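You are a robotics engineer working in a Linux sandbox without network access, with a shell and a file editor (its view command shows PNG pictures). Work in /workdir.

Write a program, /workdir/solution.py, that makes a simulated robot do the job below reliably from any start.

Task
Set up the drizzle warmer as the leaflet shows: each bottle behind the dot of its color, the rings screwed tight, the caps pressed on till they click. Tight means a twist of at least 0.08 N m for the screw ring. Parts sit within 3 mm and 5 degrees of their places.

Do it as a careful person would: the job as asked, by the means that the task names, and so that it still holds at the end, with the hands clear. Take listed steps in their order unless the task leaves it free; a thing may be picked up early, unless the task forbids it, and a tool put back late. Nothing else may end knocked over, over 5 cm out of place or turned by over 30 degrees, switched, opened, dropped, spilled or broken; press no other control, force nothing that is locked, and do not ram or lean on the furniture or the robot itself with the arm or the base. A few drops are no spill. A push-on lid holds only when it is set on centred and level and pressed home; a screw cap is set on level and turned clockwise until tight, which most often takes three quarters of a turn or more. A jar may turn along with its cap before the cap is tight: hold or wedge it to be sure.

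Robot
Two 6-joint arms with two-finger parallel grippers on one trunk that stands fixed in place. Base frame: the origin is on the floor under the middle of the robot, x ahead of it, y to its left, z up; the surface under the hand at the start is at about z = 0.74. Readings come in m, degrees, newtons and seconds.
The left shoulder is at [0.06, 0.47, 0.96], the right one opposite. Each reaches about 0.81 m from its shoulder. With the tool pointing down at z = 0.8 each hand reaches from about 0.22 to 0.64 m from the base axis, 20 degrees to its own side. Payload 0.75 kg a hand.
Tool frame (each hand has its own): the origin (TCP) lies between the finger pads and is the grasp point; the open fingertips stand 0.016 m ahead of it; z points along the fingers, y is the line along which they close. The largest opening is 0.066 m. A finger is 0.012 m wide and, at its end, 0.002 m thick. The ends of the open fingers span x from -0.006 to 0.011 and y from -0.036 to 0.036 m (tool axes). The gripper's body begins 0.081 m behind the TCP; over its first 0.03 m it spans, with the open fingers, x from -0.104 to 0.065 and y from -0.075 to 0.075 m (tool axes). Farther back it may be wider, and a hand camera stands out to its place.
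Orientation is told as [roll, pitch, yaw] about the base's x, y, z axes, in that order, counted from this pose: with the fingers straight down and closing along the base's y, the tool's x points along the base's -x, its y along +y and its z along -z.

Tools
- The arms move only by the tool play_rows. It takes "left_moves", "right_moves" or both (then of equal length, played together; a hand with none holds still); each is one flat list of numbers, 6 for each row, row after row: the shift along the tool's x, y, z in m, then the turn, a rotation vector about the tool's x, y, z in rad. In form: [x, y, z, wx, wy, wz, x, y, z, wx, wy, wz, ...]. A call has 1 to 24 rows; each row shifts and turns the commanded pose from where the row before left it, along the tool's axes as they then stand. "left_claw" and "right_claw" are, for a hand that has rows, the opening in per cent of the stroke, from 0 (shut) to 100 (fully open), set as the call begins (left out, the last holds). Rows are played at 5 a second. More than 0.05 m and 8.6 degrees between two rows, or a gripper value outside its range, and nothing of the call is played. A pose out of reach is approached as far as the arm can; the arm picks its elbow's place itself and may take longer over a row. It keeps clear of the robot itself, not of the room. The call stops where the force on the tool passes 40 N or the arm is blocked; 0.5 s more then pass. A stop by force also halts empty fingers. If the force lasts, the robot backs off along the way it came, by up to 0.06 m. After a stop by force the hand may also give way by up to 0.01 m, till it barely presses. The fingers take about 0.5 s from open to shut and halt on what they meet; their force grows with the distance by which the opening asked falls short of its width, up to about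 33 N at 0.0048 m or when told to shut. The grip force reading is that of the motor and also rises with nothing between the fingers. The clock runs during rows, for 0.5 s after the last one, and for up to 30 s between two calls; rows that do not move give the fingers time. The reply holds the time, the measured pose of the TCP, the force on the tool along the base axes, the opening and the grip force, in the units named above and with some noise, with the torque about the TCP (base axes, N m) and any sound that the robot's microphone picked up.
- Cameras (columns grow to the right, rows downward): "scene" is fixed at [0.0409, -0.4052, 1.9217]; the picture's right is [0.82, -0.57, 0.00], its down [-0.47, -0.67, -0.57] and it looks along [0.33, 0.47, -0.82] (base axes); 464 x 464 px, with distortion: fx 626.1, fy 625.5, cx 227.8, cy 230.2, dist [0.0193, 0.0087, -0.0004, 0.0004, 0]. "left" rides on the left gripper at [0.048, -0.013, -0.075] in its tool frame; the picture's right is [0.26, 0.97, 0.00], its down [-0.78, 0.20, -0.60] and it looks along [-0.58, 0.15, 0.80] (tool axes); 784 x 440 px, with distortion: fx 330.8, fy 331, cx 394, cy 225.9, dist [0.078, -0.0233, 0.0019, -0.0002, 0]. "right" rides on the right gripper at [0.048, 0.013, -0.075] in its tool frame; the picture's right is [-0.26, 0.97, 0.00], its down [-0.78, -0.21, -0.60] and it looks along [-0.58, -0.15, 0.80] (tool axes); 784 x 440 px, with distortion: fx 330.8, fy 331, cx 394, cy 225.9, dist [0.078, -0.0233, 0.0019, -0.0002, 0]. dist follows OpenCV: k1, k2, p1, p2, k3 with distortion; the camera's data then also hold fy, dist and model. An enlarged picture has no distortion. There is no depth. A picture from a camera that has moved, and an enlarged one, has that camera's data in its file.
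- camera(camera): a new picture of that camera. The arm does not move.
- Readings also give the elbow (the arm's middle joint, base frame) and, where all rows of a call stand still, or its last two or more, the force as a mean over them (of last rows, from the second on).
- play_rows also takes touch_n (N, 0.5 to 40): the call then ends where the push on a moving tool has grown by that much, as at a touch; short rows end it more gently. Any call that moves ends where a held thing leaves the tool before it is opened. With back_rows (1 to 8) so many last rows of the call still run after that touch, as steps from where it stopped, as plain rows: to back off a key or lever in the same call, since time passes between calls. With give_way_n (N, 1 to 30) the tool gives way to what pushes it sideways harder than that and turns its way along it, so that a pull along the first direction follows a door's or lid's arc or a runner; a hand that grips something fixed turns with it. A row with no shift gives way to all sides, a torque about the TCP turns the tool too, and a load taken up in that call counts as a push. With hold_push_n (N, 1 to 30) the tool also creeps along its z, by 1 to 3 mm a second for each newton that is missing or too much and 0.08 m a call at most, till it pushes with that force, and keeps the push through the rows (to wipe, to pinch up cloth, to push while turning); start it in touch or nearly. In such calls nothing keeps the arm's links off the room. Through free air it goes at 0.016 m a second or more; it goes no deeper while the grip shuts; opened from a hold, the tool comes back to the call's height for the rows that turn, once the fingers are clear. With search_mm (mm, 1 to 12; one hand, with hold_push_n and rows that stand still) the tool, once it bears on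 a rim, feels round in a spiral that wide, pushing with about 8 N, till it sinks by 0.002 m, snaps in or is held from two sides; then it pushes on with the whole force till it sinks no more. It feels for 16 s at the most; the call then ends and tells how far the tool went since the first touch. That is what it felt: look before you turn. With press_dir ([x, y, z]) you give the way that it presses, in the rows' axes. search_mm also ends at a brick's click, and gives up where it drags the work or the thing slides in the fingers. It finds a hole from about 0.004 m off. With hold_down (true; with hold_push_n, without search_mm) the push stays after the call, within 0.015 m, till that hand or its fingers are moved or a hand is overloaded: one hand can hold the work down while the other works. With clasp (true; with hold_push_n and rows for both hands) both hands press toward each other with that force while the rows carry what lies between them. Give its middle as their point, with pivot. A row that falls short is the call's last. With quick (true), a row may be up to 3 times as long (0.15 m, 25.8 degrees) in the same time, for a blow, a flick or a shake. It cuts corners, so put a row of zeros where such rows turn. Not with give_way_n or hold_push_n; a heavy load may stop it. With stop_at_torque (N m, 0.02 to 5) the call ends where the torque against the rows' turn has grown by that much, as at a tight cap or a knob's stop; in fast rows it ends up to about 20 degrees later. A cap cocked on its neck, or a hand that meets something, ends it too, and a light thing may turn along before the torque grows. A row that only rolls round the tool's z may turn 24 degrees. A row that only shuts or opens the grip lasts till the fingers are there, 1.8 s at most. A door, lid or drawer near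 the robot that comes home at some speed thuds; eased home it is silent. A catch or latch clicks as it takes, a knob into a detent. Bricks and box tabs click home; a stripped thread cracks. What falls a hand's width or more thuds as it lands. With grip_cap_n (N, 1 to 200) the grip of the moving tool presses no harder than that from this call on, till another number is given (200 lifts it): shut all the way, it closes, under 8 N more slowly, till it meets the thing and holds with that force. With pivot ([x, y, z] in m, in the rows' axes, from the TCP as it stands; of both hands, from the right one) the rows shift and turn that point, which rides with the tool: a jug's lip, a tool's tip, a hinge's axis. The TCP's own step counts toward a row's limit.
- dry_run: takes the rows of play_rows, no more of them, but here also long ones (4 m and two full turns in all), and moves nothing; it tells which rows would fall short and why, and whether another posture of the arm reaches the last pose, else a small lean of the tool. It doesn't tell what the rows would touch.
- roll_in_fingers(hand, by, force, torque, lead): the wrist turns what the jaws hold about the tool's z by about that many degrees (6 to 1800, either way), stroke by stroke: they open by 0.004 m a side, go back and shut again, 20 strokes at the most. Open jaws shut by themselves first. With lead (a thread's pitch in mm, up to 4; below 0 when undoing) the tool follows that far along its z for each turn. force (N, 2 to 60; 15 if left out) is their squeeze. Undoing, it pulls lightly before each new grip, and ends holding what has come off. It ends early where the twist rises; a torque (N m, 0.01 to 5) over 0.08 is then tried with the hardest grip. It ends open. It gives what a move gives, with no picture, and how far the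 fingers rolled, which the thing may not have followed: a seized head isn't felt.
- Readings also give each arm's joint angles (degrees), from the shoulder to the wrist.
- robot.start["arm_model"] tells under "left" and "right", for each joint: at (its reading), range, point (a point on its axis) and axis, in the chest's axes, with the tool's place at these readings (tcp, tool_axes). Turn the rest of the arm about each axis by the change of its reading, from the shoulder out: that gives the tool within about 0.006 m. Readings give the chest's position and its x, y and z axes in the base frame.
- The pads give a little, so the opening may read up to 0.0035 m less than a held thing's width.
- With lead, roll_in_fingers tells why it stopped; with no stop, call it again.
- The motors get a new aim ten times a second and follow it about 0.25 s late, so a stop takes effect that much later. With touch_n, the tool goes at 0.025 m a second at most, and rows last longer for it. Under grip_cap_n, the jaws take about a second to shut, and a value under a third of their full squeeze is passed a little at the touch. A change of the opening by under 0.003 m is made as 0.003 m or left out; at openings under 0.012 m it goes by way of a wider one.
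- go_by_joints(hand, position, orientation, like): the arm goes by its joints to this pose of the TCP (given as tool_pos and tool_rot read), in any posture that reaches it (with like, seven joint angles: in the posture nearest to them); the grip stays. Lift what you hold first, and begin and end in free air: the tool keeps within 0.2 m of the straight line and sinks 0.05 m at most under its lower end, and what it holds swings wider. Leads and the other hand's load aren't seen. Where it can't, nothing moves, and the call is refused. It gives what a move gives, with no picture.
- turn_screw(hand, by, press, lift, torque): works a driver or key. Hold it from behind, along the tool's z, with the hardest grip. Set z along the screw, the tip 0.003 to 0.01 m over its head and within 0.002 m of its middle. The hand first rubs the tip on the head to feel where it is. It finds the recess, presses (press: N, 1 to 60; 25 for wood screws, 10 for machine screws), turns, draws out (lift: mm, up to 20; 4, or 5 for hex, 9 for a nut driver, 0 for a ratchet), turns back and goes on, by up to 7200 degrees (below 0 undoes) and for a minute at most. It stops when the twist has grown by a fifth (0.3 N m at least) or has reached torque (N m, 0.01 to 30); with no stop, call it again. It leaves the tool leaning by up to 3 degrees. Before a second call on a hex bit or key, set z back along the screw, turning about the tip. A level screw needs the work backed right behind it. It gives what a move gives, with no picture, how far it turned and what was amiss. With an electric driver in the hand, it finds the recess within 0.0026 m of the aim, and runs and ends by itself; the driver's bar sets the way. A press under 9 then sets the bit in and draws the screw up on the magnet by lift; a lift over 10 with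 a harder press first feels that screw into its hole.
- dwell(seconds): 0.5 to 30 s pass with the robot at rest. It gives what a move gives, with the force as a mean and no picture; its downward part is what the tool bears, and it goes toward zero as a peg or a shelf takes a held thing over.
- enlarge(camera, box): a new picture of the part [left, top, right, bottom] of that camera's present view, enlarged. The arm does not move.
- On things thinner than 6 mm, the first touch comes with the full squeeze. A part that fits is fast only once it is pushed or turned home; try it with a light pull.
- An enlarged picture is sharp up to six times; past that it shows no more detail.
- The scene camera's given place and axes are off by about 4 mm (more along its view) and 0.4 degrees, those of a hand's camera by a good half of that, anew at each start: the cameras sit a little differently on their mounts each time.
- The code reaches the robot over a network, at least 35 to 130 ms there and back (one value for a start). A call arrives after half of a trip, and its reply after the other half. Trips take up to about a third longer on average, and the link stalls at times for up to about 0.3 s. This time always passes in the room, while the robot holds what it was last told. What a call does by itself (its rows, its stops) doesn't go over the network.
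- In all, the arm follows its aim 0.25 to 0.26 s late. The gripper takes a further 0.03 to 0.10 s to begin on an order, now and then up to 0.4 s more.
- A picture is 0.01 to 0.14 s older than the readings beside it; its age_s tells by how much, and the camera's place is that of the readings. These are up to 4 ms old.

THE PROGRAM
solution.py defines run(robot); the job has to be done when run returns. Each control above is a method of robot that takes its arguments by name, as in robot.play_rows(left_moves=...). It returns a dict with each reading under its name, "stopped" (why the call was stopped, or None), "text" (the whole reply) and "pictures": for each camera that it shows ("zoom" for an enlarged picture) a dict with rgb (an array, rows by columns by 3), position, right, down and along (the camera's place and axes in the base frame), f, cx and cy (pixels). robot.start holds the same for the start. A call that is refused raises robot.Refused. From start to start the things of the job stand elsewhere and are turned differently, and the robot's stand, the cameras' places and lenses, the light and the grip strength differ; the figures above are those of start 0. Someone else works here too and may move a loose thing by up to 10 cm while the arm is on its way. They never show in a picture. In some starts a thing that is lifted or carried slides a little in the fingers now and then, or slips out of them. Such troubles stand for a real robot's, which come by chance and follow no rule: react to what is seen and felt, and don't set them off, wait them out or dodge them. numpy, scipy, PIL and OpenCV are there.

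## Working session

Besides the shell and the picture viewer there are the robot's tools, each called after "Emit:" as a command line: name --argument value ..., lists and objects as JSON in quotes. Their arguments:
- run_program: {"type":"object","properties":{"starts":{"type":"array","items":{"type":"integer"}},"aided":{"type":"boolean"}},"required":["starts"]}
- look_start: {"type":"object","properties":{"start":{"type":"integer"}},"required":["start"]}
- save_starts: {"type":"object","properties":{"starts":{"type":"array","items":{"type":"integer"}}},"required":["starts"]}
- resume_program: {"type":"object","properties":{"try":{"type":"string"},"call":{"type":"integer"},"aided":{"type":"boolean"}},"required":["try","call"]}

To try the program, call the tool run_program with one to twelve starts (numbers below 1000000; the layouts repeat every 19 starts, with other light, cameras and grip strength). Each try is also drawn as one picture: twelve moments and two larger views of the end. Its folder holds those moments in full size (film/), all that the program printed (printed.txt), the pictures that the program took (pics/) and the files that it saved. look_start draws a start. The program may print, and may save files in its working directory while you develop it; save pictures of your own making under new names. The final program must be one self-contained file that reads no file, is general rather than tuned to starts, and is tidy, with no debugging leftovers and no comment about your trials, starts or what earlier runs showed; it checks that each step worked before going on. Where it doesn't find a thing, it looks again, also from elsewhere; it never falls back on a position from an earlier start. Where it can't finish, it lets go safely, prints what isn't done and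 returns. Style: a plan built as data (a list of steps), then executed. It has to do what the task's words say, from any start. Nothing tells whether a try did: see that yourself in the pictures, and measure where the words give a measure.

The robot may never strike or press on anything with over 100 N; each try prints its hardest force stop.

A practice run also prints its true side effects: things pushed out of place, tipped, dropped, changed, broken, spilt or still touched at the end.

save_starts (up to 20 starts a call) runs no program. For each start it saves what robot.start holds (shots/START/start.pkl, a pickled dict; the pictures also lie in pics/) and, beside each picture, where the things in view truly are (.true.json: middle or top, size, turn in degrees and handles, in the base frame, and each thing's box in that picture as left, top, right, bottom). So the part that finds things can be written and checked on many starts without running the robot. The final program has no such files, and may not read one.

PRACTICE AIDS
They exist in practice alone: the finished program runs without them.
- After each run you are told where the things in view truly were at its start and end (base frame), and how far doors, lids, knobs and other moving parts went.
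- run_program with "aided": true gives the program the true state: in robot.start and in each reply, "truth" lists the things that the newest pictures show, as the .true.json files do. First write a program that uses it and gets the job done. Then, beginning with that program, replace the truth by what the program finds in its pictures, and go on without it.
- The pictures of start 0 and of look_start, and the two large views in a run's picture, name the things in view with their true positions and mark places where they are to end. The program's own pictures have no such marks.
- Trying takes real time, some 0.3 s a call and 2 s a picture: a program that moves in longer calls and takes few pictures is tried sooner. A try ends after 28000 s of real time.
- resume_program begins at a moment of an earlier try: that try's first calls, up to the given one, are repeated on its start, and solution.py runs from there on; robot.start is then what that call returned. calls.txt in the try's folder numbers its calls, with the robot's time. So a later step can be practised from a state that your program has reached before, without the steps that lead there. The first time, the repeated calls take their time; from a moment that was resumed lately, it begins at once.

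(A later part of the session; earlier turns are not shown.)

```bash
cd /workdir && python exp/odd.py 065 | cut -c1-900
```

```text
# start114 5:f14 check_hold bottle 0.80 [-5,2,-3] [1,2,0]; 5:tip_in#2; 21:f121 check_hold probe 0.67 [-4,-2,0] [-2,4,0]; 21:f122 check_hold probe 0.74 [5,5,0] [3,-3,0]; 21:f123 check_hold probe 0.60 [6,5,0] [4,-5,0]; 21:f127 check_hold probe 0.56 [-5,-3,-1] [-2,4,0]; 21:f128 check_hold probe 0.63 [4,4,0] [3,-3,0]; 21:f129 check_hold probe 0.49 [6,5,-2] [4,-5,0]
# start115 3:f15 check_hold cover 0.79 [0,0,-4] [0,0,0]; 5:f20 check_hold bottle 0.41 [-4,1,0] [1,3,0]; 5:f21 check_hold bottle 0.56 [-2,0,-14] [0,0,0]; 16:yaw 3.3 of -88.5; 21:f132 check_hold probe 0.90 [0,-1,-6] [-4,0,0]; 21:f133 check_hold probe 0.79 [0,2,6] [5,0,0]; 21:f134 check_hold probe 0.64 [0,5,12] [10,0,0]; 21:f137 check_hold probe 0.81 [-5,-6,-1] [-4,4,0]; 21:f138 check_hold probe 0.79 [4,3,-1] [3,-3,0]; 21:f139 check_hold probe 0.73 [6,6,-1] [5,-5,0]; 21:f143 check_hold probe 0.58 [-6,-6,-1] [-5,4,0]; 21:f144 check_hold probe 0.73 [3,4,0] [2,-2,0]; 21:f145 check_hold probe 0.54 [4,5,-1] [4,-3,0]
# start116 2:f7 check_hold liner 0.19 [-2,2,-2] [2,3,-1]; 2:f8 check_hold liner 0.39 [-2,2,-3] [3,3,-1]; 2:f21 sightings liner 0.28 [0,0,0] [0,0,0]; 2:f22 sightings liner 0.30 [0,1,0] [0,0,0]; 2:f24 sightings liner 0.23 [-6,2,-1] [2,7,0]; 2:f28 sightings liner 0.17 [-1,0,0] [0,1,0]; 2:f30 sightings liner 0.19 [0,0,-1] [0,1,0]; 2:f31 sightings liner 0.12 [-2,0,1] [0,1,0]; 2:f33 sightings liner 0.22 [-6,2,-1] [2,7,0]; 2:f39 sightings liner 0.28 [0,1,0] [0,0,0]; 2:f41 sightings liner 0.12 [0,0,1] [0,0,0]; 2:f42 sightings liner 0.23 [-5,2,-1] [2,7,0]; 2:f47 sightings liner 0.25 [-1,0,1] [0,0,0]; 2:f48 sightings liner 0.39 [0,0,0] [0,0,0]; 2:f49 sightings liner 0.29 [-1,0,1] [0,0,0];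 2:f51 sightings liner 0.24 [-6,1,-1] [2,7,0]; 2:f58 sightings liner 0.18 [0,-1,0] [0,0,0]; 2:f60 sightings liner 0.24 [-6,2,-1] [2,7,0]
# start117 11:f45 take nozzle 0.67 [0,4,0] [0,0,0]; 12:f56 take nozzle 0.70 [-2,4,0] [0,0,0]; 18:f110 take cap 0.12 [1,0,0] [0,0,0]; 21:f129 check_hold probe 0.66 [-6,-2,-2] [-1,4,0]; 21:f130 check_hold probe 0.66 [7,1,-2] [1,-6,0]; 21:f131 check_hold probe 0.64 [8,0,-2] [0,-6,0]; 21:f135 check_hold probe 0.71 [-6,-1,-1] [-1,5,0]; 21:f136 check_hold probe 0.73 [6,1,0] [1,-4,0]; 21:f137 check_hold probe 0.48 [11,2,-2] [2,-8,0]
# start118 21:f122 check_hold probe 0.88 [1,1,-6] [4,-2,0]; 21:f123 check_hold probe 0.88 [-1,-1,7] [-5,2,0]; 21:f124 check_hold probe 0.66 [-1,-3,10] [-7,4,0]; 21:f125 take probe 0.30 [-2,0,0] [0,0,9]; 21:f128 check_hold probe 0.70 [-4,-1,-1] [-1,3,0]; 21:f129 check_hold probe 0.67 [6,3,-1] [3,-5,0]; 21:f130 check_hold probe 0.67 [8,4,-1] [3,-7,0]; 21:f134 check_hold probe 0.81 [-7,-3,-1] [-2,6,0]; 21:f135 check_hold probe 0.84 [4,2,0] [2,-2,0]; 21:f136 check_hold probe 0.65 [6,3,-2] [3,-5,0]; 21:set_on#2; 21:f138 check_hold probe 0.71 [-5,-2,-1] [-2,4,0]; 21:f139 check_hold probe 0.73 [6,3,0] [2,-4,0]; 21:f140 check_hold probe 0.56 [8,4,-2] [3,-7,0]
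# start120 21:f123 check_hold probe 0.86 [1,1,6] [4,-2,0]; 21:f124 check_hold probe 0.87 [0,-1,-7] [-4,3,0]; 21:f125 check_hold probe 0.52 [0,1,-6] [-3,2,0]; 21:f128 check_hold probe 0.82 [-5,-2,0] [-1,4,0]; 21:f129 check_hold probe 0.80 [7,3,0] [2,-5,0]; 21:f130 check_hold probe 0.58 [9,3,-2] [2,-7,0]; 21:f134 check_hold probe 0.75 [-6,-2,-1] [-2,5,0]; 21:f135 check_hold probe 0.75 [6,2,0] [2,-4,0]; 21:f136 check_hold probe 0.48 [7,2,-2] [2,-6,0]
# start124 11:f43 take nozzle 0.23 [1,-1,0] [0,0,0]; 12:yaw -4.0 of -96.6; 21:f129 check_hold probe 0.66 [-6,-1,0] [-1,4,0]; 21:f130 check_hold probe 0.66 [5,4,0] [3,-4,0]; 21:f131 check_hold probe 0.59 [8,5,-1] [4,-6,0]; 21:f135 check_hold probe 0.60 [-5,-2,-1] [-2,4,0]; 21:f136 check_hold probe 0.61 [7,3,-1] [2,-4,0]; 21:f137 check_hold probe 0.45 [8,3,-2] [2,-6,0]
# start126 14:f83 look_over nozzle 0.66 [3,1,0] [-1,1,0]; 16:f101 look_over bottle 0.72 [4,0,0] [0,0,6]; 16:f105 look_over nozzle 0.73 [4,-1,0] [0,1,0]; 16:f106 look_over ring 0.58 [4,-1,0] [0,0,0]; 16:yaw 6.1 of -84.7; 16:f107 sight_top spout 0.61 [4,-1,0] [0,0,0]; 18:f117 take cap 0.11 [-2,1,0] [0,0,0]; 20:f127 sight_top spout 0.59 [-4,1,0] [0,0,0]; 21:f136 check_hold probe 0.88 [-1,1,5] [3,2,0]; 21:f137 check_hold probe 0.89 [0,-1,-8] [-5,-3,0]; 21:f138 check_hold probe 0.59 [-1,0,-8] [-5,-3,1]; 21:f141 check_hold probe 0.78 [-2,-4,-1] [-3,2,0]; 21:f142 check_hold probe 0.80 [5,5,-1] [4,-3,0]; 21:f143 check_hold probe 0.58 [6,7,-2] [6,-5,0]; 21:f147 check_hold probe 0.58 [-3,-4,-1] [-3,3,0]; 21:f148 check_hold probe 0.62 [4,5,0] [4,-3,0]; 21:f149 check_hold probe 0.44 [4,6,-2] [5,-4,0]
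# start127 21:f133 check_hold probe 0.91 [-1,1,4] [3,0,0]; 21:f134 check_hold probe 0.91 [-1,-2,-8] [-6,0,0]; 21:f135 check_hold probe 0.90 [-1,-2,-14] [-11,0,1]; 21:f138 check_hold probe 0.69 [-6,0,0] [0,4,0]; 21:f139 check_hold probe 0.69 [7,1,0] [0,-5,0]; 21:f140 check_hold probe 0.57 [10,0,-2] [0,-8,0]; 21:f144 check_hold probe 0.84 [-8,-1,0] [-1,6,0]; 21:f145 check_hold probe 0.83 [5,0,0] [0,-4,0]; 21:f146 check_hold probe 0.63 [10,1,-1] [0,-8,0]; 21:set_on#2; 21:f148 check_hold probe 0.73 [-6,0,0] [0,4,0]; 21:f149 check_hold probe 0.59 [5,1,0] [1,-4,0]; 21:f150 check_hold probe 0.62 [5,0,-2] [0,-4,0]
# start129 10:f50 take nozzle 0.83 [1,3,0] [0,0,0]; 11:f61 take nozzle 0.86 [-1,4,0] [0,0,0]; 12:f72 take nozzle 0.89 [-1,4,0] [0,0,0]; 20:pressed False [-0.6  0.4 -2.0] over [ 8.9 -6.8 31.6] [-7.0  ; 20:pressed False [-0.8  1.9 -1.2] over [  2.0 -16.9  34.2] [-15; 21:f161 check_hold probe 0.91 [-1,1,4] [3,0,1]; 21:f162 check_hold probe 0.92 [-1,-2,-8] [-6,0,1]; 21:f163 check_hold probe 0.63 [-2,0,-10] [-7,0,1]; 21:f166 check_hold probe 0.69 [-6,1,-1] [0,5,0]; 21:f167 check_hold probe 0.69 [6,1,-1] [1,-5,0]; 21:f168 check_hold probe 0.60 [7,0,-2] [0,-6,0]; 21:f172 check_hold probe 0.75 [-5,0,-1] [0,4,0]; 21:f173 check_hold probe 0.75 [8,0,0] [0,-5,0]; 21:f174 check_hold probe 0.64 [9,0,-2] [0,-6,0]
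# start131 7:f28 check_hold bottle 0.70 [-4,2,-2] [1,2,0]; 7:tip_in#2; 21:f134 check_hold probe 0.63 [5,3,-1] [3,-5,0]; 21:f135 check_hold probe 0.52 [10,5,-3] [4,-8,0]; 21:f139 check_hold probe 0.57 [-5,-2,-1] [-2,4,0]; 21:f140 check_hold probe 0.61 [5,3,0] [2,-4,0]; 21:f141 check_hold probe 0.45 [6,3,-2] [2,-5,0]
# start132 21:f123 check_hold probe 0.88 [1,1,-6] [4,-2,0]; 21:f124 check_hold probe 0.88 [0,-2,6] [-4,2,0]; 21:f125 check_hold probe 0.63 [-2,-4,12] [-9,4,0]; 21:f128 check_hold probe 0.79 [-6,-3,-1] [-2,4,0]; 21:f129 check_hold probe 0.78 [6,3,0] [2,-4,0]; 21:f130 check_hold probe 0.55 [9,4,-2] [3,-7,0]; 21:f134 check_hold probe 0.70 [-6,-2,-1] [-2,5,0]; 21:f135 check_hold probe 0.61 [4,2,0] [1,-3,0]; 21:f136 check_hold probe 0.51 [7,3,-2] [2,-6,0]
```

```bash
cd /workdir && sed -n '/^== 20 /,/^== 21/p' runs/065_start129/log.txt | cut -c1-170; echo ------; sed -n '/^== 21 /,$p' runs/065_start117/log.txt | grep -v check_hold | cut -c1-170; echo ------; sed -n '/^== 16 /,/^== 17/p' runs/065_start126/log.txt | cut -c1-250
```

```text
== 20 cap pressed onto bottle 4 call 2262 t 2886 cpu 122 mem 268
  take cap right [ 643.3 -199.9  746.7] lean 90 pitch -0 * cost 18.4 -> [344.0 -27.0 747.0] call 2262
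    f140 take cap sup 0.79 sh 1.00 d [-0.7 -0.4  0.1] [-0.0 -0.0 -0.8]
    took 18.2 off [-1.3  0.0 -1.3]
    f141 check_hold cap sup 0.92 sh 0.48 d [ 0.1  0.3 -0.2] [-0.2  0.1 -0.0]
  take cap left [348.8 -18.7 747.0] lean 90 pitch -38  cost 10.1 -> seat call 2302
    f142 take cap sup 0.54 sh 1.00 d [ 2.6  1.8 -0.2] [ 0.0 -0.0  0.6]
    took 12.5 off [-0.7  0.0  0.1]
    REFUSED go_by_joints it found no way there; nothing moved
    f143 check_hold cap sup 0.80 sh 0.75 d [ 1.1 -0.9 -0.7] [-0.3 -1.2  0.0]
    f144 sight_top spout sup 0.69 sh 0.71 d [ 0.2  1.0  0.1] [ 0.0  0.0  0.0]
    settle left [ 0.1  0.9 -1.2]
    set_on [ 0.2 -0.5 -4.4] F [ 1.5 -1.7  4.8]
    pressed False [-0.6  0.4 -2.0] over [ 8.9 -6.8 31.6] [-7.0  4.0 19.8]
    f145 look_over bottle sup 0.61 sh 0.41 d [ 0.9  1.1 -0.4] [ 0.0 -0.0 -0.9]
    f146 look_over bottle sup 0.80 sh 0.40 d [ 0.4  0.3 -0.3] [-0.0 -0.0  0.8]
    f147 look_over bottle sup 0.76 sh 0.40 d [ 0.2 -0.1 -0.2] [-0.0 -0.0  0.4]
    f148 look_over bottle sup 0.68 sh 0.24 d [ 0.3 -0.2  0.2] [ 0.0  0.0  2.6]
    f149 look_over nozzle sup 0.70 sh 0.17 d [-0.0  0.8 -0.1] [ 0.0  1.4  0.0]
    f150 look_over ring sup 0.65 sh 0.78 d [ 1.2  0.8  0.3] [-0.7 -1.5  0.0]
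    f151 look_over cap sup 0.69 sh 1.00 d [ 0.9  0.6  0.8] [ 0.0 -0.6  0.0]
    yaw -0.3 of -80.8
    settle left [ 0.7  0.9  1.5]
    pressed False [-0.8  1.9 -1.2] over [  2.0 -16.9  34.2] [-15.2   9.2  18.3]
    f152 look_over bottle sup 0.70 sh 0.40 d [ 1.7  0.9 -0.7] [-0.0  0.0 -0.2]
    f153 look_over bottle sup 0.80 sh 0.40 d [ 0.4  0.1 -0.3] [-0.0  0.0 -0.5]
    f154 look_over bottle sup 0.77 sh 0.40 d [ 0.2 -0.1 -0.2] [ 0.0 -0.0  0.2]
    f155 look_over bottle sup 0.69 sh 0.23 d [ 0.1 -0.5  0.4] [ 0.0 -0.0  1.5]
    f156 look_over nozzle sup 0.59 sh 0.17 d [ 1.1  0.6  0.8] [ 0.4  2.0 -0.0]
    f157 look_over ring sup 0.63 sh 0.76 d [ 1.6  0.6  0.3] [-0.9 -1.5 -0.0]
    f158 look_over cap sup 0.72 sh 1.00 d [ 1.8  0.3  1.1] [-0.0  0.3  0.0]
    yaw -0.1 of -80.8
== 21 thermometer into its hole call 2411 t 3038 cpu 131 mem 280
------
== 21 thermometer into its hole call 1535 t 1881 cpu 106 mem 296
  take thermometer left [ 489.4  502.3  748.8] lean 79 pitch 90  cost 8.4 -> [ 266.5   56.8  741.4] call 1535
    f126 take probe sup 0.51 sh 0.73 d [ 1.0 -0.7 -0.0] [-0.0  0.0  0.9]
    opening 0.0
thermometer into its hole: the fingers did not close on the thermometer
== 21 thermometer into its hole call 1550 t 1897 cpu 107 mem 293
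    find thermometer [(0.65, 79)]
    find thermometer [(0.46, 79)]
    find thermometer []
  inspect thermometer [ 489.9  502.0  748.8] True [ 473.2  475.1  749.0] lean 79
thermometer into its hole: no way is open to bring a thermometer to its place
== 21 thermometer into its hole call 1592 t 1952 cpu 112 mem 308
    find thermometer [(0.67, 79)]
  inspect thermometer [ 473.2  475.1  749.0] True [ 472.4  474.2  748.8] lean 79
thermometer into its hole: no way is open to bring a thermometer to its place
== 21 thermometer into its hole call 1611 t 1977 cpu 114 mem 293
    find thermometer [(0.4, 79)]
    find thermometer []
  inspect thermometer [ 472.4  474.2  748.8] False [ 472.4  474.2  748.8] lean 79
    find thermometer [(0.82, 79), (0.39, 79), (0.34, 79)]
    find thermometer [(0.37, 79)]
    find thermometer []
  inspect thermometer [ 472.3  473.7  748.6] False [ 472.4  474.2  748.8] lean 79
    find thermometer [(0.27, 79)]
    find thermometer [(0.33, 79)]
  inspect thermometer [ 487.1  323.0  748.9] False [ 472.4  474.2  748.8] lean 79
    find thermometer [(0.43, 79)]
    find thermometer []
  inspect thermometer [ 472.4  474.4  748.8] True [ 471.5  473.7  748.8] lean 79
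  take thermometer left [ 471.5  473.7  748.8] lean 79 pitch 45  cost 19.8 -> seat call 1762
    f127 take probe sup 0.91 sh 0.81 d [ 1.8  0.2 -0.1] [-0.0 -0.0  0.6]
    took 27.0 off [-0.6  0.0 -0.8]
    f132 sight warmer sup 0.81 sh 0.24 d [-0.4 -0.2  0.2] [ 0.0  0.0  0.3]
    f133 aim_at_hole mouth sup 0.93 sh 1.00 d [ 0.0  0.0  0.0] [ 0.0  0.0  0.0]
    set_on [ 0.5 -0.1 -5.4] F [ 1.5 -2.4  4.4]
    lower miss [-1.8 -0.2 -2.8] F [-3.8  3.6  9.1]
    f138 put_thermometer probe sup 0.68 sh 1.00 d [ 0.3 -0.2 -0.4] [ 0.8  0.7 -0.0]
The warmer is set up.
calls 1827 clock 2244.4 real 2813
------
== 16 ring screwed tight on bottle 4 call 1011 t 1228 cpu 96 mem 274
  take ring right [478.0 -95.7 747.0] lean 0 pitch 7  cost 5.2 -> [342.5 -18.7 740.0] call 1011
    f95 take ring sup 0.70 sh 1.00 d [ 0.1  0.4  0.1] [ 0.0  0.0  0.0]
    took 31.4 off [ 0.4  0.0  0.3]
    f96 check_hold ring sup 0.66 sh 0.84 d [-0.1 -0.2  0.2] [ 0.0  0.1  0.0]
  take ring left [342.5 -18.7 747.0] lean 0 pitch 15  cost 0.9 -> seat call 1042
    f97 take ring sup 0.77 sh 1.00 d [-1.9 -0.5  0.2] [ 0.0  0.0  0.0]
    took 31.4 off [-2.5  0.0 -2.1]
    f98 check_hold ring sup 0.79 sh 0.79 d [ 0.6 -0.0 -0.9] [-0.8 -1.3  0.1]
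    f99 sight_top nozzle sup 0.54 sh 0.79 d [-0.9  0.7  0.0] [ 0.0  0.0  0.0]
    set_on [ -0.3   0.1 -28.0] F [ 1.3 -1.4  4.6]
    lower miss [-0.4  0.5 -1.2] F [ 2.0 -1.3 10.1]
    f100 sight_top spout sup 0.64 sh 0.67 d [-1.4  0.6  0.0] [ 0.0  0.0  0.0]
    settle left [ 1.1 -0.7  3.0]
 2:0.03  14s:0.01 [-1.1 -1.2  1.3] 7s:0.00 [-1.6 -0.5  1.4] 22:0.02  14s:0.03  7s:0.05  22:0.01 [-0.6  1.1  1.6] 14s:0.02 [-2.2  0.1  3.3] 7s:0.02 [-3.0 -0.4  4.7] 22:0.01 [-0.3  2.3  0.5] 14s:0.02 [-1.6  0.3  2.5] 7s:0.00 [-2.4  0.7  3.3] 22:0.03 [-
    f101 look_over bottle sup 0.72 sh 0.42 d [ 4.1 -0.5 -0.3] [ 0.2  0.1  6.0]
    f102 look_over bottle sup 0.74 sh 0.42 d [ 0.1 -0.1 -0.1] [-0.0 -0.0  0.5]
    f103 look_over bottle sup 0.75 sh 0.35 d [-0.1  0.1 -0.2] [ 0.0 -0.0  0.2]
    f104 look_over bottle sup 0.71 sh 0.26 d [ 0.0 -0.3 -0.0] [ 0.0  0.0 -0.3]
    f105 look_over nozzle sup 0.73 sh 0.54 d [ 3.9 -0.9  0.1] [-0.0  0.6  0.0]
    f106 look_over ring sup 0.58 sh 0.76 d [ 3.8 -0.6  0.3] [ 0.3  0.2  0.0]
    yaw 6.1 of -84.7
    f107 sight_top spout sup 0.61 sh 0.75 d [ 4.0 -1.3  0.1] [ 0.0  0.0  0.0]
    drop miss [-0.5  0.9 -4.0]
    drop miss [ 1.2 -1.0  3.9]
    settle left [-0.0 -0.7  1.8]
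 2:0.01  14s:0.02 [-1.7 -3.8 -0.5]STOP 4:0.03 [ 0.1  0.2  2.3] 8s:0.03 [-0.0 -2.4  0.4]STOP 1:0.02  turned 1150
    f108 look_over bottle sup 0.63 sh 0.45 d [-3.0  0.7  0.2] [ 0.0 -0.2  0.1]
    f109 look_over bottle sup 0.72 sh 0.44 d [ 0.0  0.1 -0.5] [-0.0 -0.0 -0.2]
    f110 look_over bottle sup 0.76 sh 0.44 d [ 0.3 -0.3 -0.3] [-0.0 -0.0 -1.7]
    f111 look_over bottle sup 0.76 sh 0.23 d [ 0.5  0.1  0.1] [-0.0 -0.0 -3.0]
    f112 look_over nozzle sup 0.65 sh 0.55 d [-2.7  1.3  0.2] [ 0.3 -1.1  0.0]
    f113 look_over ring sup 0.62 sh 0.80 d [-2.9  0.6  0.2] [ 0.4 -0.7  0.0]
    yaw -0.9 of -84.7
== 17 cap pressed onto bottle 1 call 1265 t 1610 cpu 105 mem 278
```

```bash
cd /workdir; grep -n "heard\|pressed " runs/065_start129/log.txt | cut -c1-150; ls runs/065_start129 | grep -v "^f[0-9]\|state\|pkl"; ls runs/065_start129/film; grep -c "pressed False" runs/0[456]*/log.txt | grep -v ":0"; grep -h "pressed True" runs/065*/log.txt | cut -c1-100 | sort -k3 | awk 'NR%2'
```

```text
247:== 17 cap pressed onto bottle 1 call 2041 t 2669 cpu 119 mem 252
259:    ! 2113 left  heard: snap
260:    pressed True [-1.0  0.2  0.7] over [ 7.9 -6.2 16.2] [ 7.2 -3.1 18.6]
261:== 18 cap pressed onto bottle 2 call 2116 t 2744 cpu 120 mem 232
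272:    ! 2182 left  heard: snap
273:    pressed True [-1.0  0.5  1.3] over [ 6.0 -7.2 14.1] [-9.6  4.8 11.3]
274:== 19 cap pressed onto bottle 3 call 2185 t 2811 cpu 121 mem 250
285:    ! 2259 left  heard: snap
286:    pressed True [-0.7  0.1  1.3] over [ 8.9 -2.3 21.4] [  1.4   0.4  16.6]
287:== 20 cap pressed onto bottle 4 call 2262 t 2886 cpu 122 mem 268
300:    pressed False [-0.6  0.4 -2.0] over [ 8.9 -6.8 31.6] [-7.0  4.0 19.8]
310:    pressed False [-0.8  1.9 -1.2] over [  2.0 -16.9  34.2] [-15.2   9.2  18.3]
calls.txt
film
film.png
log.txt
pics
printed.txt
solution.py
00_0s.png
01_47s.png
02_171s.png
03_272s.png
04_513s.png
05_779s.png
06_1065s.png
07_1312s.png
08_1791s.png
09_2204s.png
10_2854s.png
11_3132s.png
runs/048_start11/log.txt:1
runs/048_start14/log.txt:2
runs/048_start18/log.txt:1
runs/055_start20/log.txt:1
runs/055_start22/log.txt:1
runs/055_start23/log.txt:1
runs/059_start20/log.txt:1
runs/059_start24/log.txt:1
runs/059_start32/log.txt:2
runs/065_start129/log.txt:2
    pressed True [ 0.1  0.5  0.7] over [ 0.1 -2.7  6.8] [-10.4   7.8   9.1]
    pressed True [-0.2 -0.2  0.7] over [ 6.2 -3.7  8.7] [-8.6  6.0 11.2]
    pressed True [-0.3 -0.2  4.2] over [11.6 -5.4 22.5] [-6.3  1.8 22.3]
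    pressed True [-0.4  0.1  1.0] over [ 6.7 -6.9 11.0] [-5.5  1.9 13.9]
    pressed True [-0.6  0.1  1.5] over [ 4.7 -1.4 19.2] [-12.4   7.9  17.2]
    pressed True [-0.6  1.0  0.6] over [-0.3  3.7  1.8] [10.1 -7.8 11.7]
    pressed True [-0.6 -0.4  0.2] over [  1.1   6.1  11.7] [-6.7  5.5 14.0]
    pressed True [-0.7  0.1  1.3] over [ 8.9 -2.3 21.4] [  1.4   0.4  16.6]
    pressed True [-0.7 -0.0  0.7] over [ 6.5 -5.7 21.4] [-11.6   7.5  17.5]
    pressed True [-1.0  0.2  0.7] over [ 7.9 -6.2 16.2] [ 7.2 -3.1 18.6]
    pressed True [-1.0  0.5  1.3] over [ 6.0 -7.2 14.1] [-9.6  4.8 11.3]
    pressed True [-1.1  0.0 -0.4] over [  7.8   4.8  24.9] [ 1.2 -0.7 22.8]
    pressed True [-1.1  0.5  0.6] over [-0.6  2.4 11.3] [-7.5  3.4 14.2]
    pressed True [-1.1  0.9  0.9] over [  4.7   2.6  24.4] [ 6.8 -5.1 25.5]
    pressed True [-1.2  0.6  1.4] over [ 9.7 -8.8 27.6] [-7.2  4.2 21.1]
    pressed True [-1.2  1.1  0.8] over [ 5.6 -5.1  5.9] [10.3 -6.1 16.3]
    pressed True [-1.2  1.2  3.7] over [  7.6   1.6  17.1] [ 6.1 -4.2 22.0]
    pressed True [-1.3  0.3  1.2] over [ 5.9 -4.9 19.8] [ 9.1 -7.3 21.7]
    pressed True [-1.3  0.6  1.4] over [ 4.5 -2.4 13.0] [-9.5  2.5 15.7]
    pressed True [-1.7  0.6  0.7] over [ 4.9 -4.2 13.1] [ 4.4 -2.4 18.8]
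    pressed True [-1.9  1.0 -0.2] over [ 3.0 -4.9  8.0] [10.6 -5.1 18.1]
    pressed True [-2.5  0.6  0.2] over [ 3.9 -0.1  6.7] [ 2.1 -1.2 14.7]
```

```bash
cd /workdir; for r in 048_start11 048_start14 048_start18 055_start20 055_start22 055_start23 059_start20 059_start24 059_start32; do echo "## $r"; grep -B3 -A26 -m1 "pressed False" runs/$r/log.txt | grep "pressed\|heard\|over cap\|over ring\|TRUE tip\|^==\|^cap\|set_on" | cut -c1-130; done
```

```text
## 048_start11
    set_on [ 0.0 -0.3 -5.1] F [ 3.2 -1.2  5.0]
    pressed False [ 0.4 -0.0  8.4] over [ 7.5 -3.7 23.7] [-0.9 -0.5 22.0]
    f123 look_over ring sup 0.67 sh 0.81 d [-0.2  0.2  0.6] [-0.0 -0.7 -0.0]
    f124 look_over cap sup 0.70 sh 1.00 d [ 0.1 -0.3  1.2] [ 0.2  0.1 -0.0]
      TRUE tip cap [0.573, 0.284, 0.897] -46.0 0
    ! 1274 left  heard: snap
    pressed True [-0.8  0.7  1.4] over [  3.0   0.3  19.4] [-14.8   5.1  19.6]
== 20 cap pressed onto bottle 3 call 1276 t 1577 cpu 83 mem 241
    set_on [ 0.3  0.3 -4.5] F [ 3.1 -0.1  6.2]
## 048_start14
    set_on [-0.1  0.0 -5.3] F [-0.6  0.7  3.6]
    pressed False [-2.7  1.2  8.3] over [  9.7 -10.6  25.6] [ 4.7 -2.9 32.7]
    f114 look_over ring sup 0.64 sh 0.79 d [ 0.6 -0.6 -0.4] [ 0.6  0.2  0.0]
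    f115 look_over cap sup 0.58 sh 1.00 d [ 1.0 -0.4  0.4] [ 0.1 -0.2  0.0]
      TRUE tip cap [0.489, 0.263, 0.897] -48.0 0
    ! 1147 left  heard: snap
    pressed True [-1.2  0.1  1.1] over [ 5.7 -7.3 14.7] [-1.3  0.8 22.5]
== 19 cap pressed onto bottle 2 call 1149 t 1437 cpu 81 mem 241
    set_on [ 0.1  0.8 -4.6] F [ 0.7 -1.5  5.3]
    pressed False [-1.8  0.9  9.2] over [  8.7 -10.2  23.7] [ 7.3 -4.0 30.2]
## 048_start18
    set_on [ 0.0  0.5 -5.9] F [-5.6  3.1  1.4]
    pressed False [-0.3  0.3  8.5] over [ 8.8 -6.9 21.1] [ 2.1 -1.0 23.8]
    f122 look_over ring sup 0.60 sh 0.86 d [-0.3 -1.6  0.6] [ 0.5 -0.9 -0.0]
    f123 look_over cap sup 0.64 sh 1.00 d [-0.7 -1.1  1.2] [-0.7  0.0  0.0]
      TRUE tip cap [0.537, 0.19, 0.897] -47.0 0
    ! 1248 left  heard: snap
    pressed True [-0.9  0.2  2.0] over [ 8.0 -2.2 16.4] [ 7.7 -3.5 23.9]
== 21 cap pressed onto bottle 4 call 1250 t 1533 cpu 83 mem 262
    set_on [ 1.0 -0.2 -2.8] F [ 2.0 -1.8  5.0]
## 055_start20
    set_on [ 0.1 -1.1 -4.2] F [ 2.2 -0.4  4.1]
    pressed False [-0.1  0.2  8.6] over [ 3.3 -6.1 17.0] [ 0.5 -0.3 23.0]
    f127 look_over ring sup 0.60 sh 0.79 d [ 0.8 -0.1 -0.1] [ 0.0 -0.4 -0.0]
    f128 look_over cap sup 0.64 sh 1.00 d [ 0.4 -0.4  0.4] [-0.1  1.3  0.0]
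      TRUE tip cap [0.521, 0.233, 0.897] -94.0 0
    ! 1281 left  heard: snap
    pressed True [-0.6  0.2  1.3] over [ 4.0 -1.3 15.8] [-10.1   6.0  17.7]
== 18 cap pressed onto bottle 2 call 1283 t 1612 cpu 102 mem 253
    set_on [-0.7  0.2 -5.1] F [ 2.6 -1.0  5.5]
    ! 1316 left  heard: snap
    pressed True [-1.0  0.9  0.6] over [ 4.4 -7.0 19.3] [-6.3  3.0 18.4]
== 19 cap pressed onto bottle 3 call 1319 t 1645 cpu 103 mem 232
## 055_start22
    set_on [-0.1  0.4 -4.6] F [ 1.7 -1.2  5.0]
    pressed False [ 0.8  0.4  9.6] over [ 5.1 -5.1 17.2] [-1.7  0.4 21.5]
    f121 look_over ring sup 0.66 sh 0.81 d [ 0.5 -0.3 -0.3] [ 0.4 -0.2  0.0]
    f122 look_over cap sup 0.66 sh 1.00 d [-0.3 -0.3  0.2] [ 0.5 -0.6 -0.0]
      TRUE tip cap [0.516, 0.189, 0.897] -95.0 0
    ! 1291 left  heard: snap
    pressed True [-0.7  0.6  1.8] over [ 3.5 -0.2 19.1] [-0.2  0.0 25.9]
== 19 cap pressed onto bottle 3 call 1293 t 1611 cpu 93 mem 264
    set_on [-0.8  0.3 -6.0] F [ 0.3 -0.3  4.6]
    ! 1358 left  heard: snap
    pressed True [-0.1  0.3  1.2] over [ 2.2 -0.7 10.0] [-7.9  5.6 13.7]
## 055_start23
    set_on [ 0.1  0.1 -4.6] F [ 4.4 -2.1  5.7]
    pressed False [-0.3  0.0  6.8] over [ 5.2 -6.8 17.0] [10.5 -5.0 20.1]
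    f122 look_over ring sup 0.63 sh 0.79 d [ 0.4 -0.4 -0.1] [ 0.2 -0.5  0.0]
    f123 look_over cap sup 0.59 sh 1.00 d [ 0.5 -0.2  0.5] [ 0.1  0.4  0.0]
    ! 1180 left  heard: snap
    pressed True [-0.2  0.9  1.6] over [ 3.5 -9.0 15.9] [-8.2  4.3 16.2]
== 20 cap pressed onto bottle 4 call 1182 t 1406 cpu 90 mem 275
    set_on [-0.6 -0.7 -5.1] F [ 1.7  0.2  4.7]
    ! 1253 left  heard: snap
## 059_start20
    set_on [ 0.6  0.8 -4.9] F [ 2.3 -0.5  4.8]
    pressed False [ 0.1  0.4  4.9] over [ 5.5 -2.5 18.5] [ 1.3 -0.3 21.6]
    f113 look_over ring sup 0.57 sh 0.79 d [ 0.6 -0.6  0.1] [-0.8 -0.1 -0.0]
    f114 look_over cap sup 0.60 sh 1.00 d [ 0.8  0.3  0.6] [-0.4 -0.1 -0.0]
      TRUE tip cap [0.521, 0.234, 0.897] -98.0 0
    ! 1298 left  heard: snap
    pressed True [-0.7  0.3  1.5] over [ 4.5 -1.6 18.9] [ 5.5 -1.3 24.3]
== 18 cap pressed onto bottle 2 call 1300 t 1645 cpu 112 mem 230
    set_on [ 0.2  0.5 -5.2] F [ 1.9 -1.4  4.4]
    ! 1342 left  heard: snap
    pressed True [-1.3  0.5  1.7] over [ 5.9 -5.1 21.5] [-3.1  2.3 22.0]
== 19 cap pressed onto bottle 3 call 1345 t 1686 cpu 113 mem 231
## 059_start24
    set_on [-0.4  0.3 -4.8] F [ 1.4 -0.5  4.6]
    pressed False [-0.5  0.1  7.5] over [  6.4   2.2  18.0] [-0.7  0.9 23.2]
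    f113 look_over ring sup 0.61 sh 0.79 d [ 1.2  0.3  0.0] [ 1.3 -1.2 -0.0]
    f114 look_over cap sup 0.65 sh 1.00 d [ 0.4  0.1  0.3] [ 0.2  0.6 -0.0]
      TRUE tip cap [0.504, 0.342, 0.897] 95.0 0
    ! 1172 left  heard: snap
    pressed True [-0.9  0.3  1.3] over [  5.9   2.0  15.8] [ 7.7 -2.0 23.4]
== 18 cap pressed onto bottle 2 call 1174 t 1494 cpu 89 mem 228
    set_on [-0.5 -0.2 -5.4] F [-0.4  0.3  3.3]
    ! 1234 left  heard: snap
## 059_start32
    set_on [ 0.1  0.4 -4.6] F [ 2.9 -1.0  5.2]
    pressed False [-1.5  0.9  7.3] over [12.3 -8.0 25.0] [  0.5   0.9  22.9]
    f126 look_over ring sup 0.59 sh 0.79 d [-0.3 -0.7 -0.3] [-0.1  0.6  0.0]
    f127 look_over cap sup 0.57 sh 1.00 d [ 0.7 -0.4  0.4] [ 0.5 -0.7 -0.0]
      TRUE tip cap [0.584, 0.229, 0.897] -79.0 0
    pressed False [-1.2  0.2  1.8] over [ 18.3   7.7  32.4] [13.5 -3.4 29.8]
    f133 look_over ring sup 0.60 sh 0.78 d [-2.0 -1.8 -0.2] [ 0.1 -0.9 -0.0]
    f134 look_over cap sup 0.60 sh 0.99 d [-3.1 -2.1  0.4] [ 0.4 -0.1  0.0]
```

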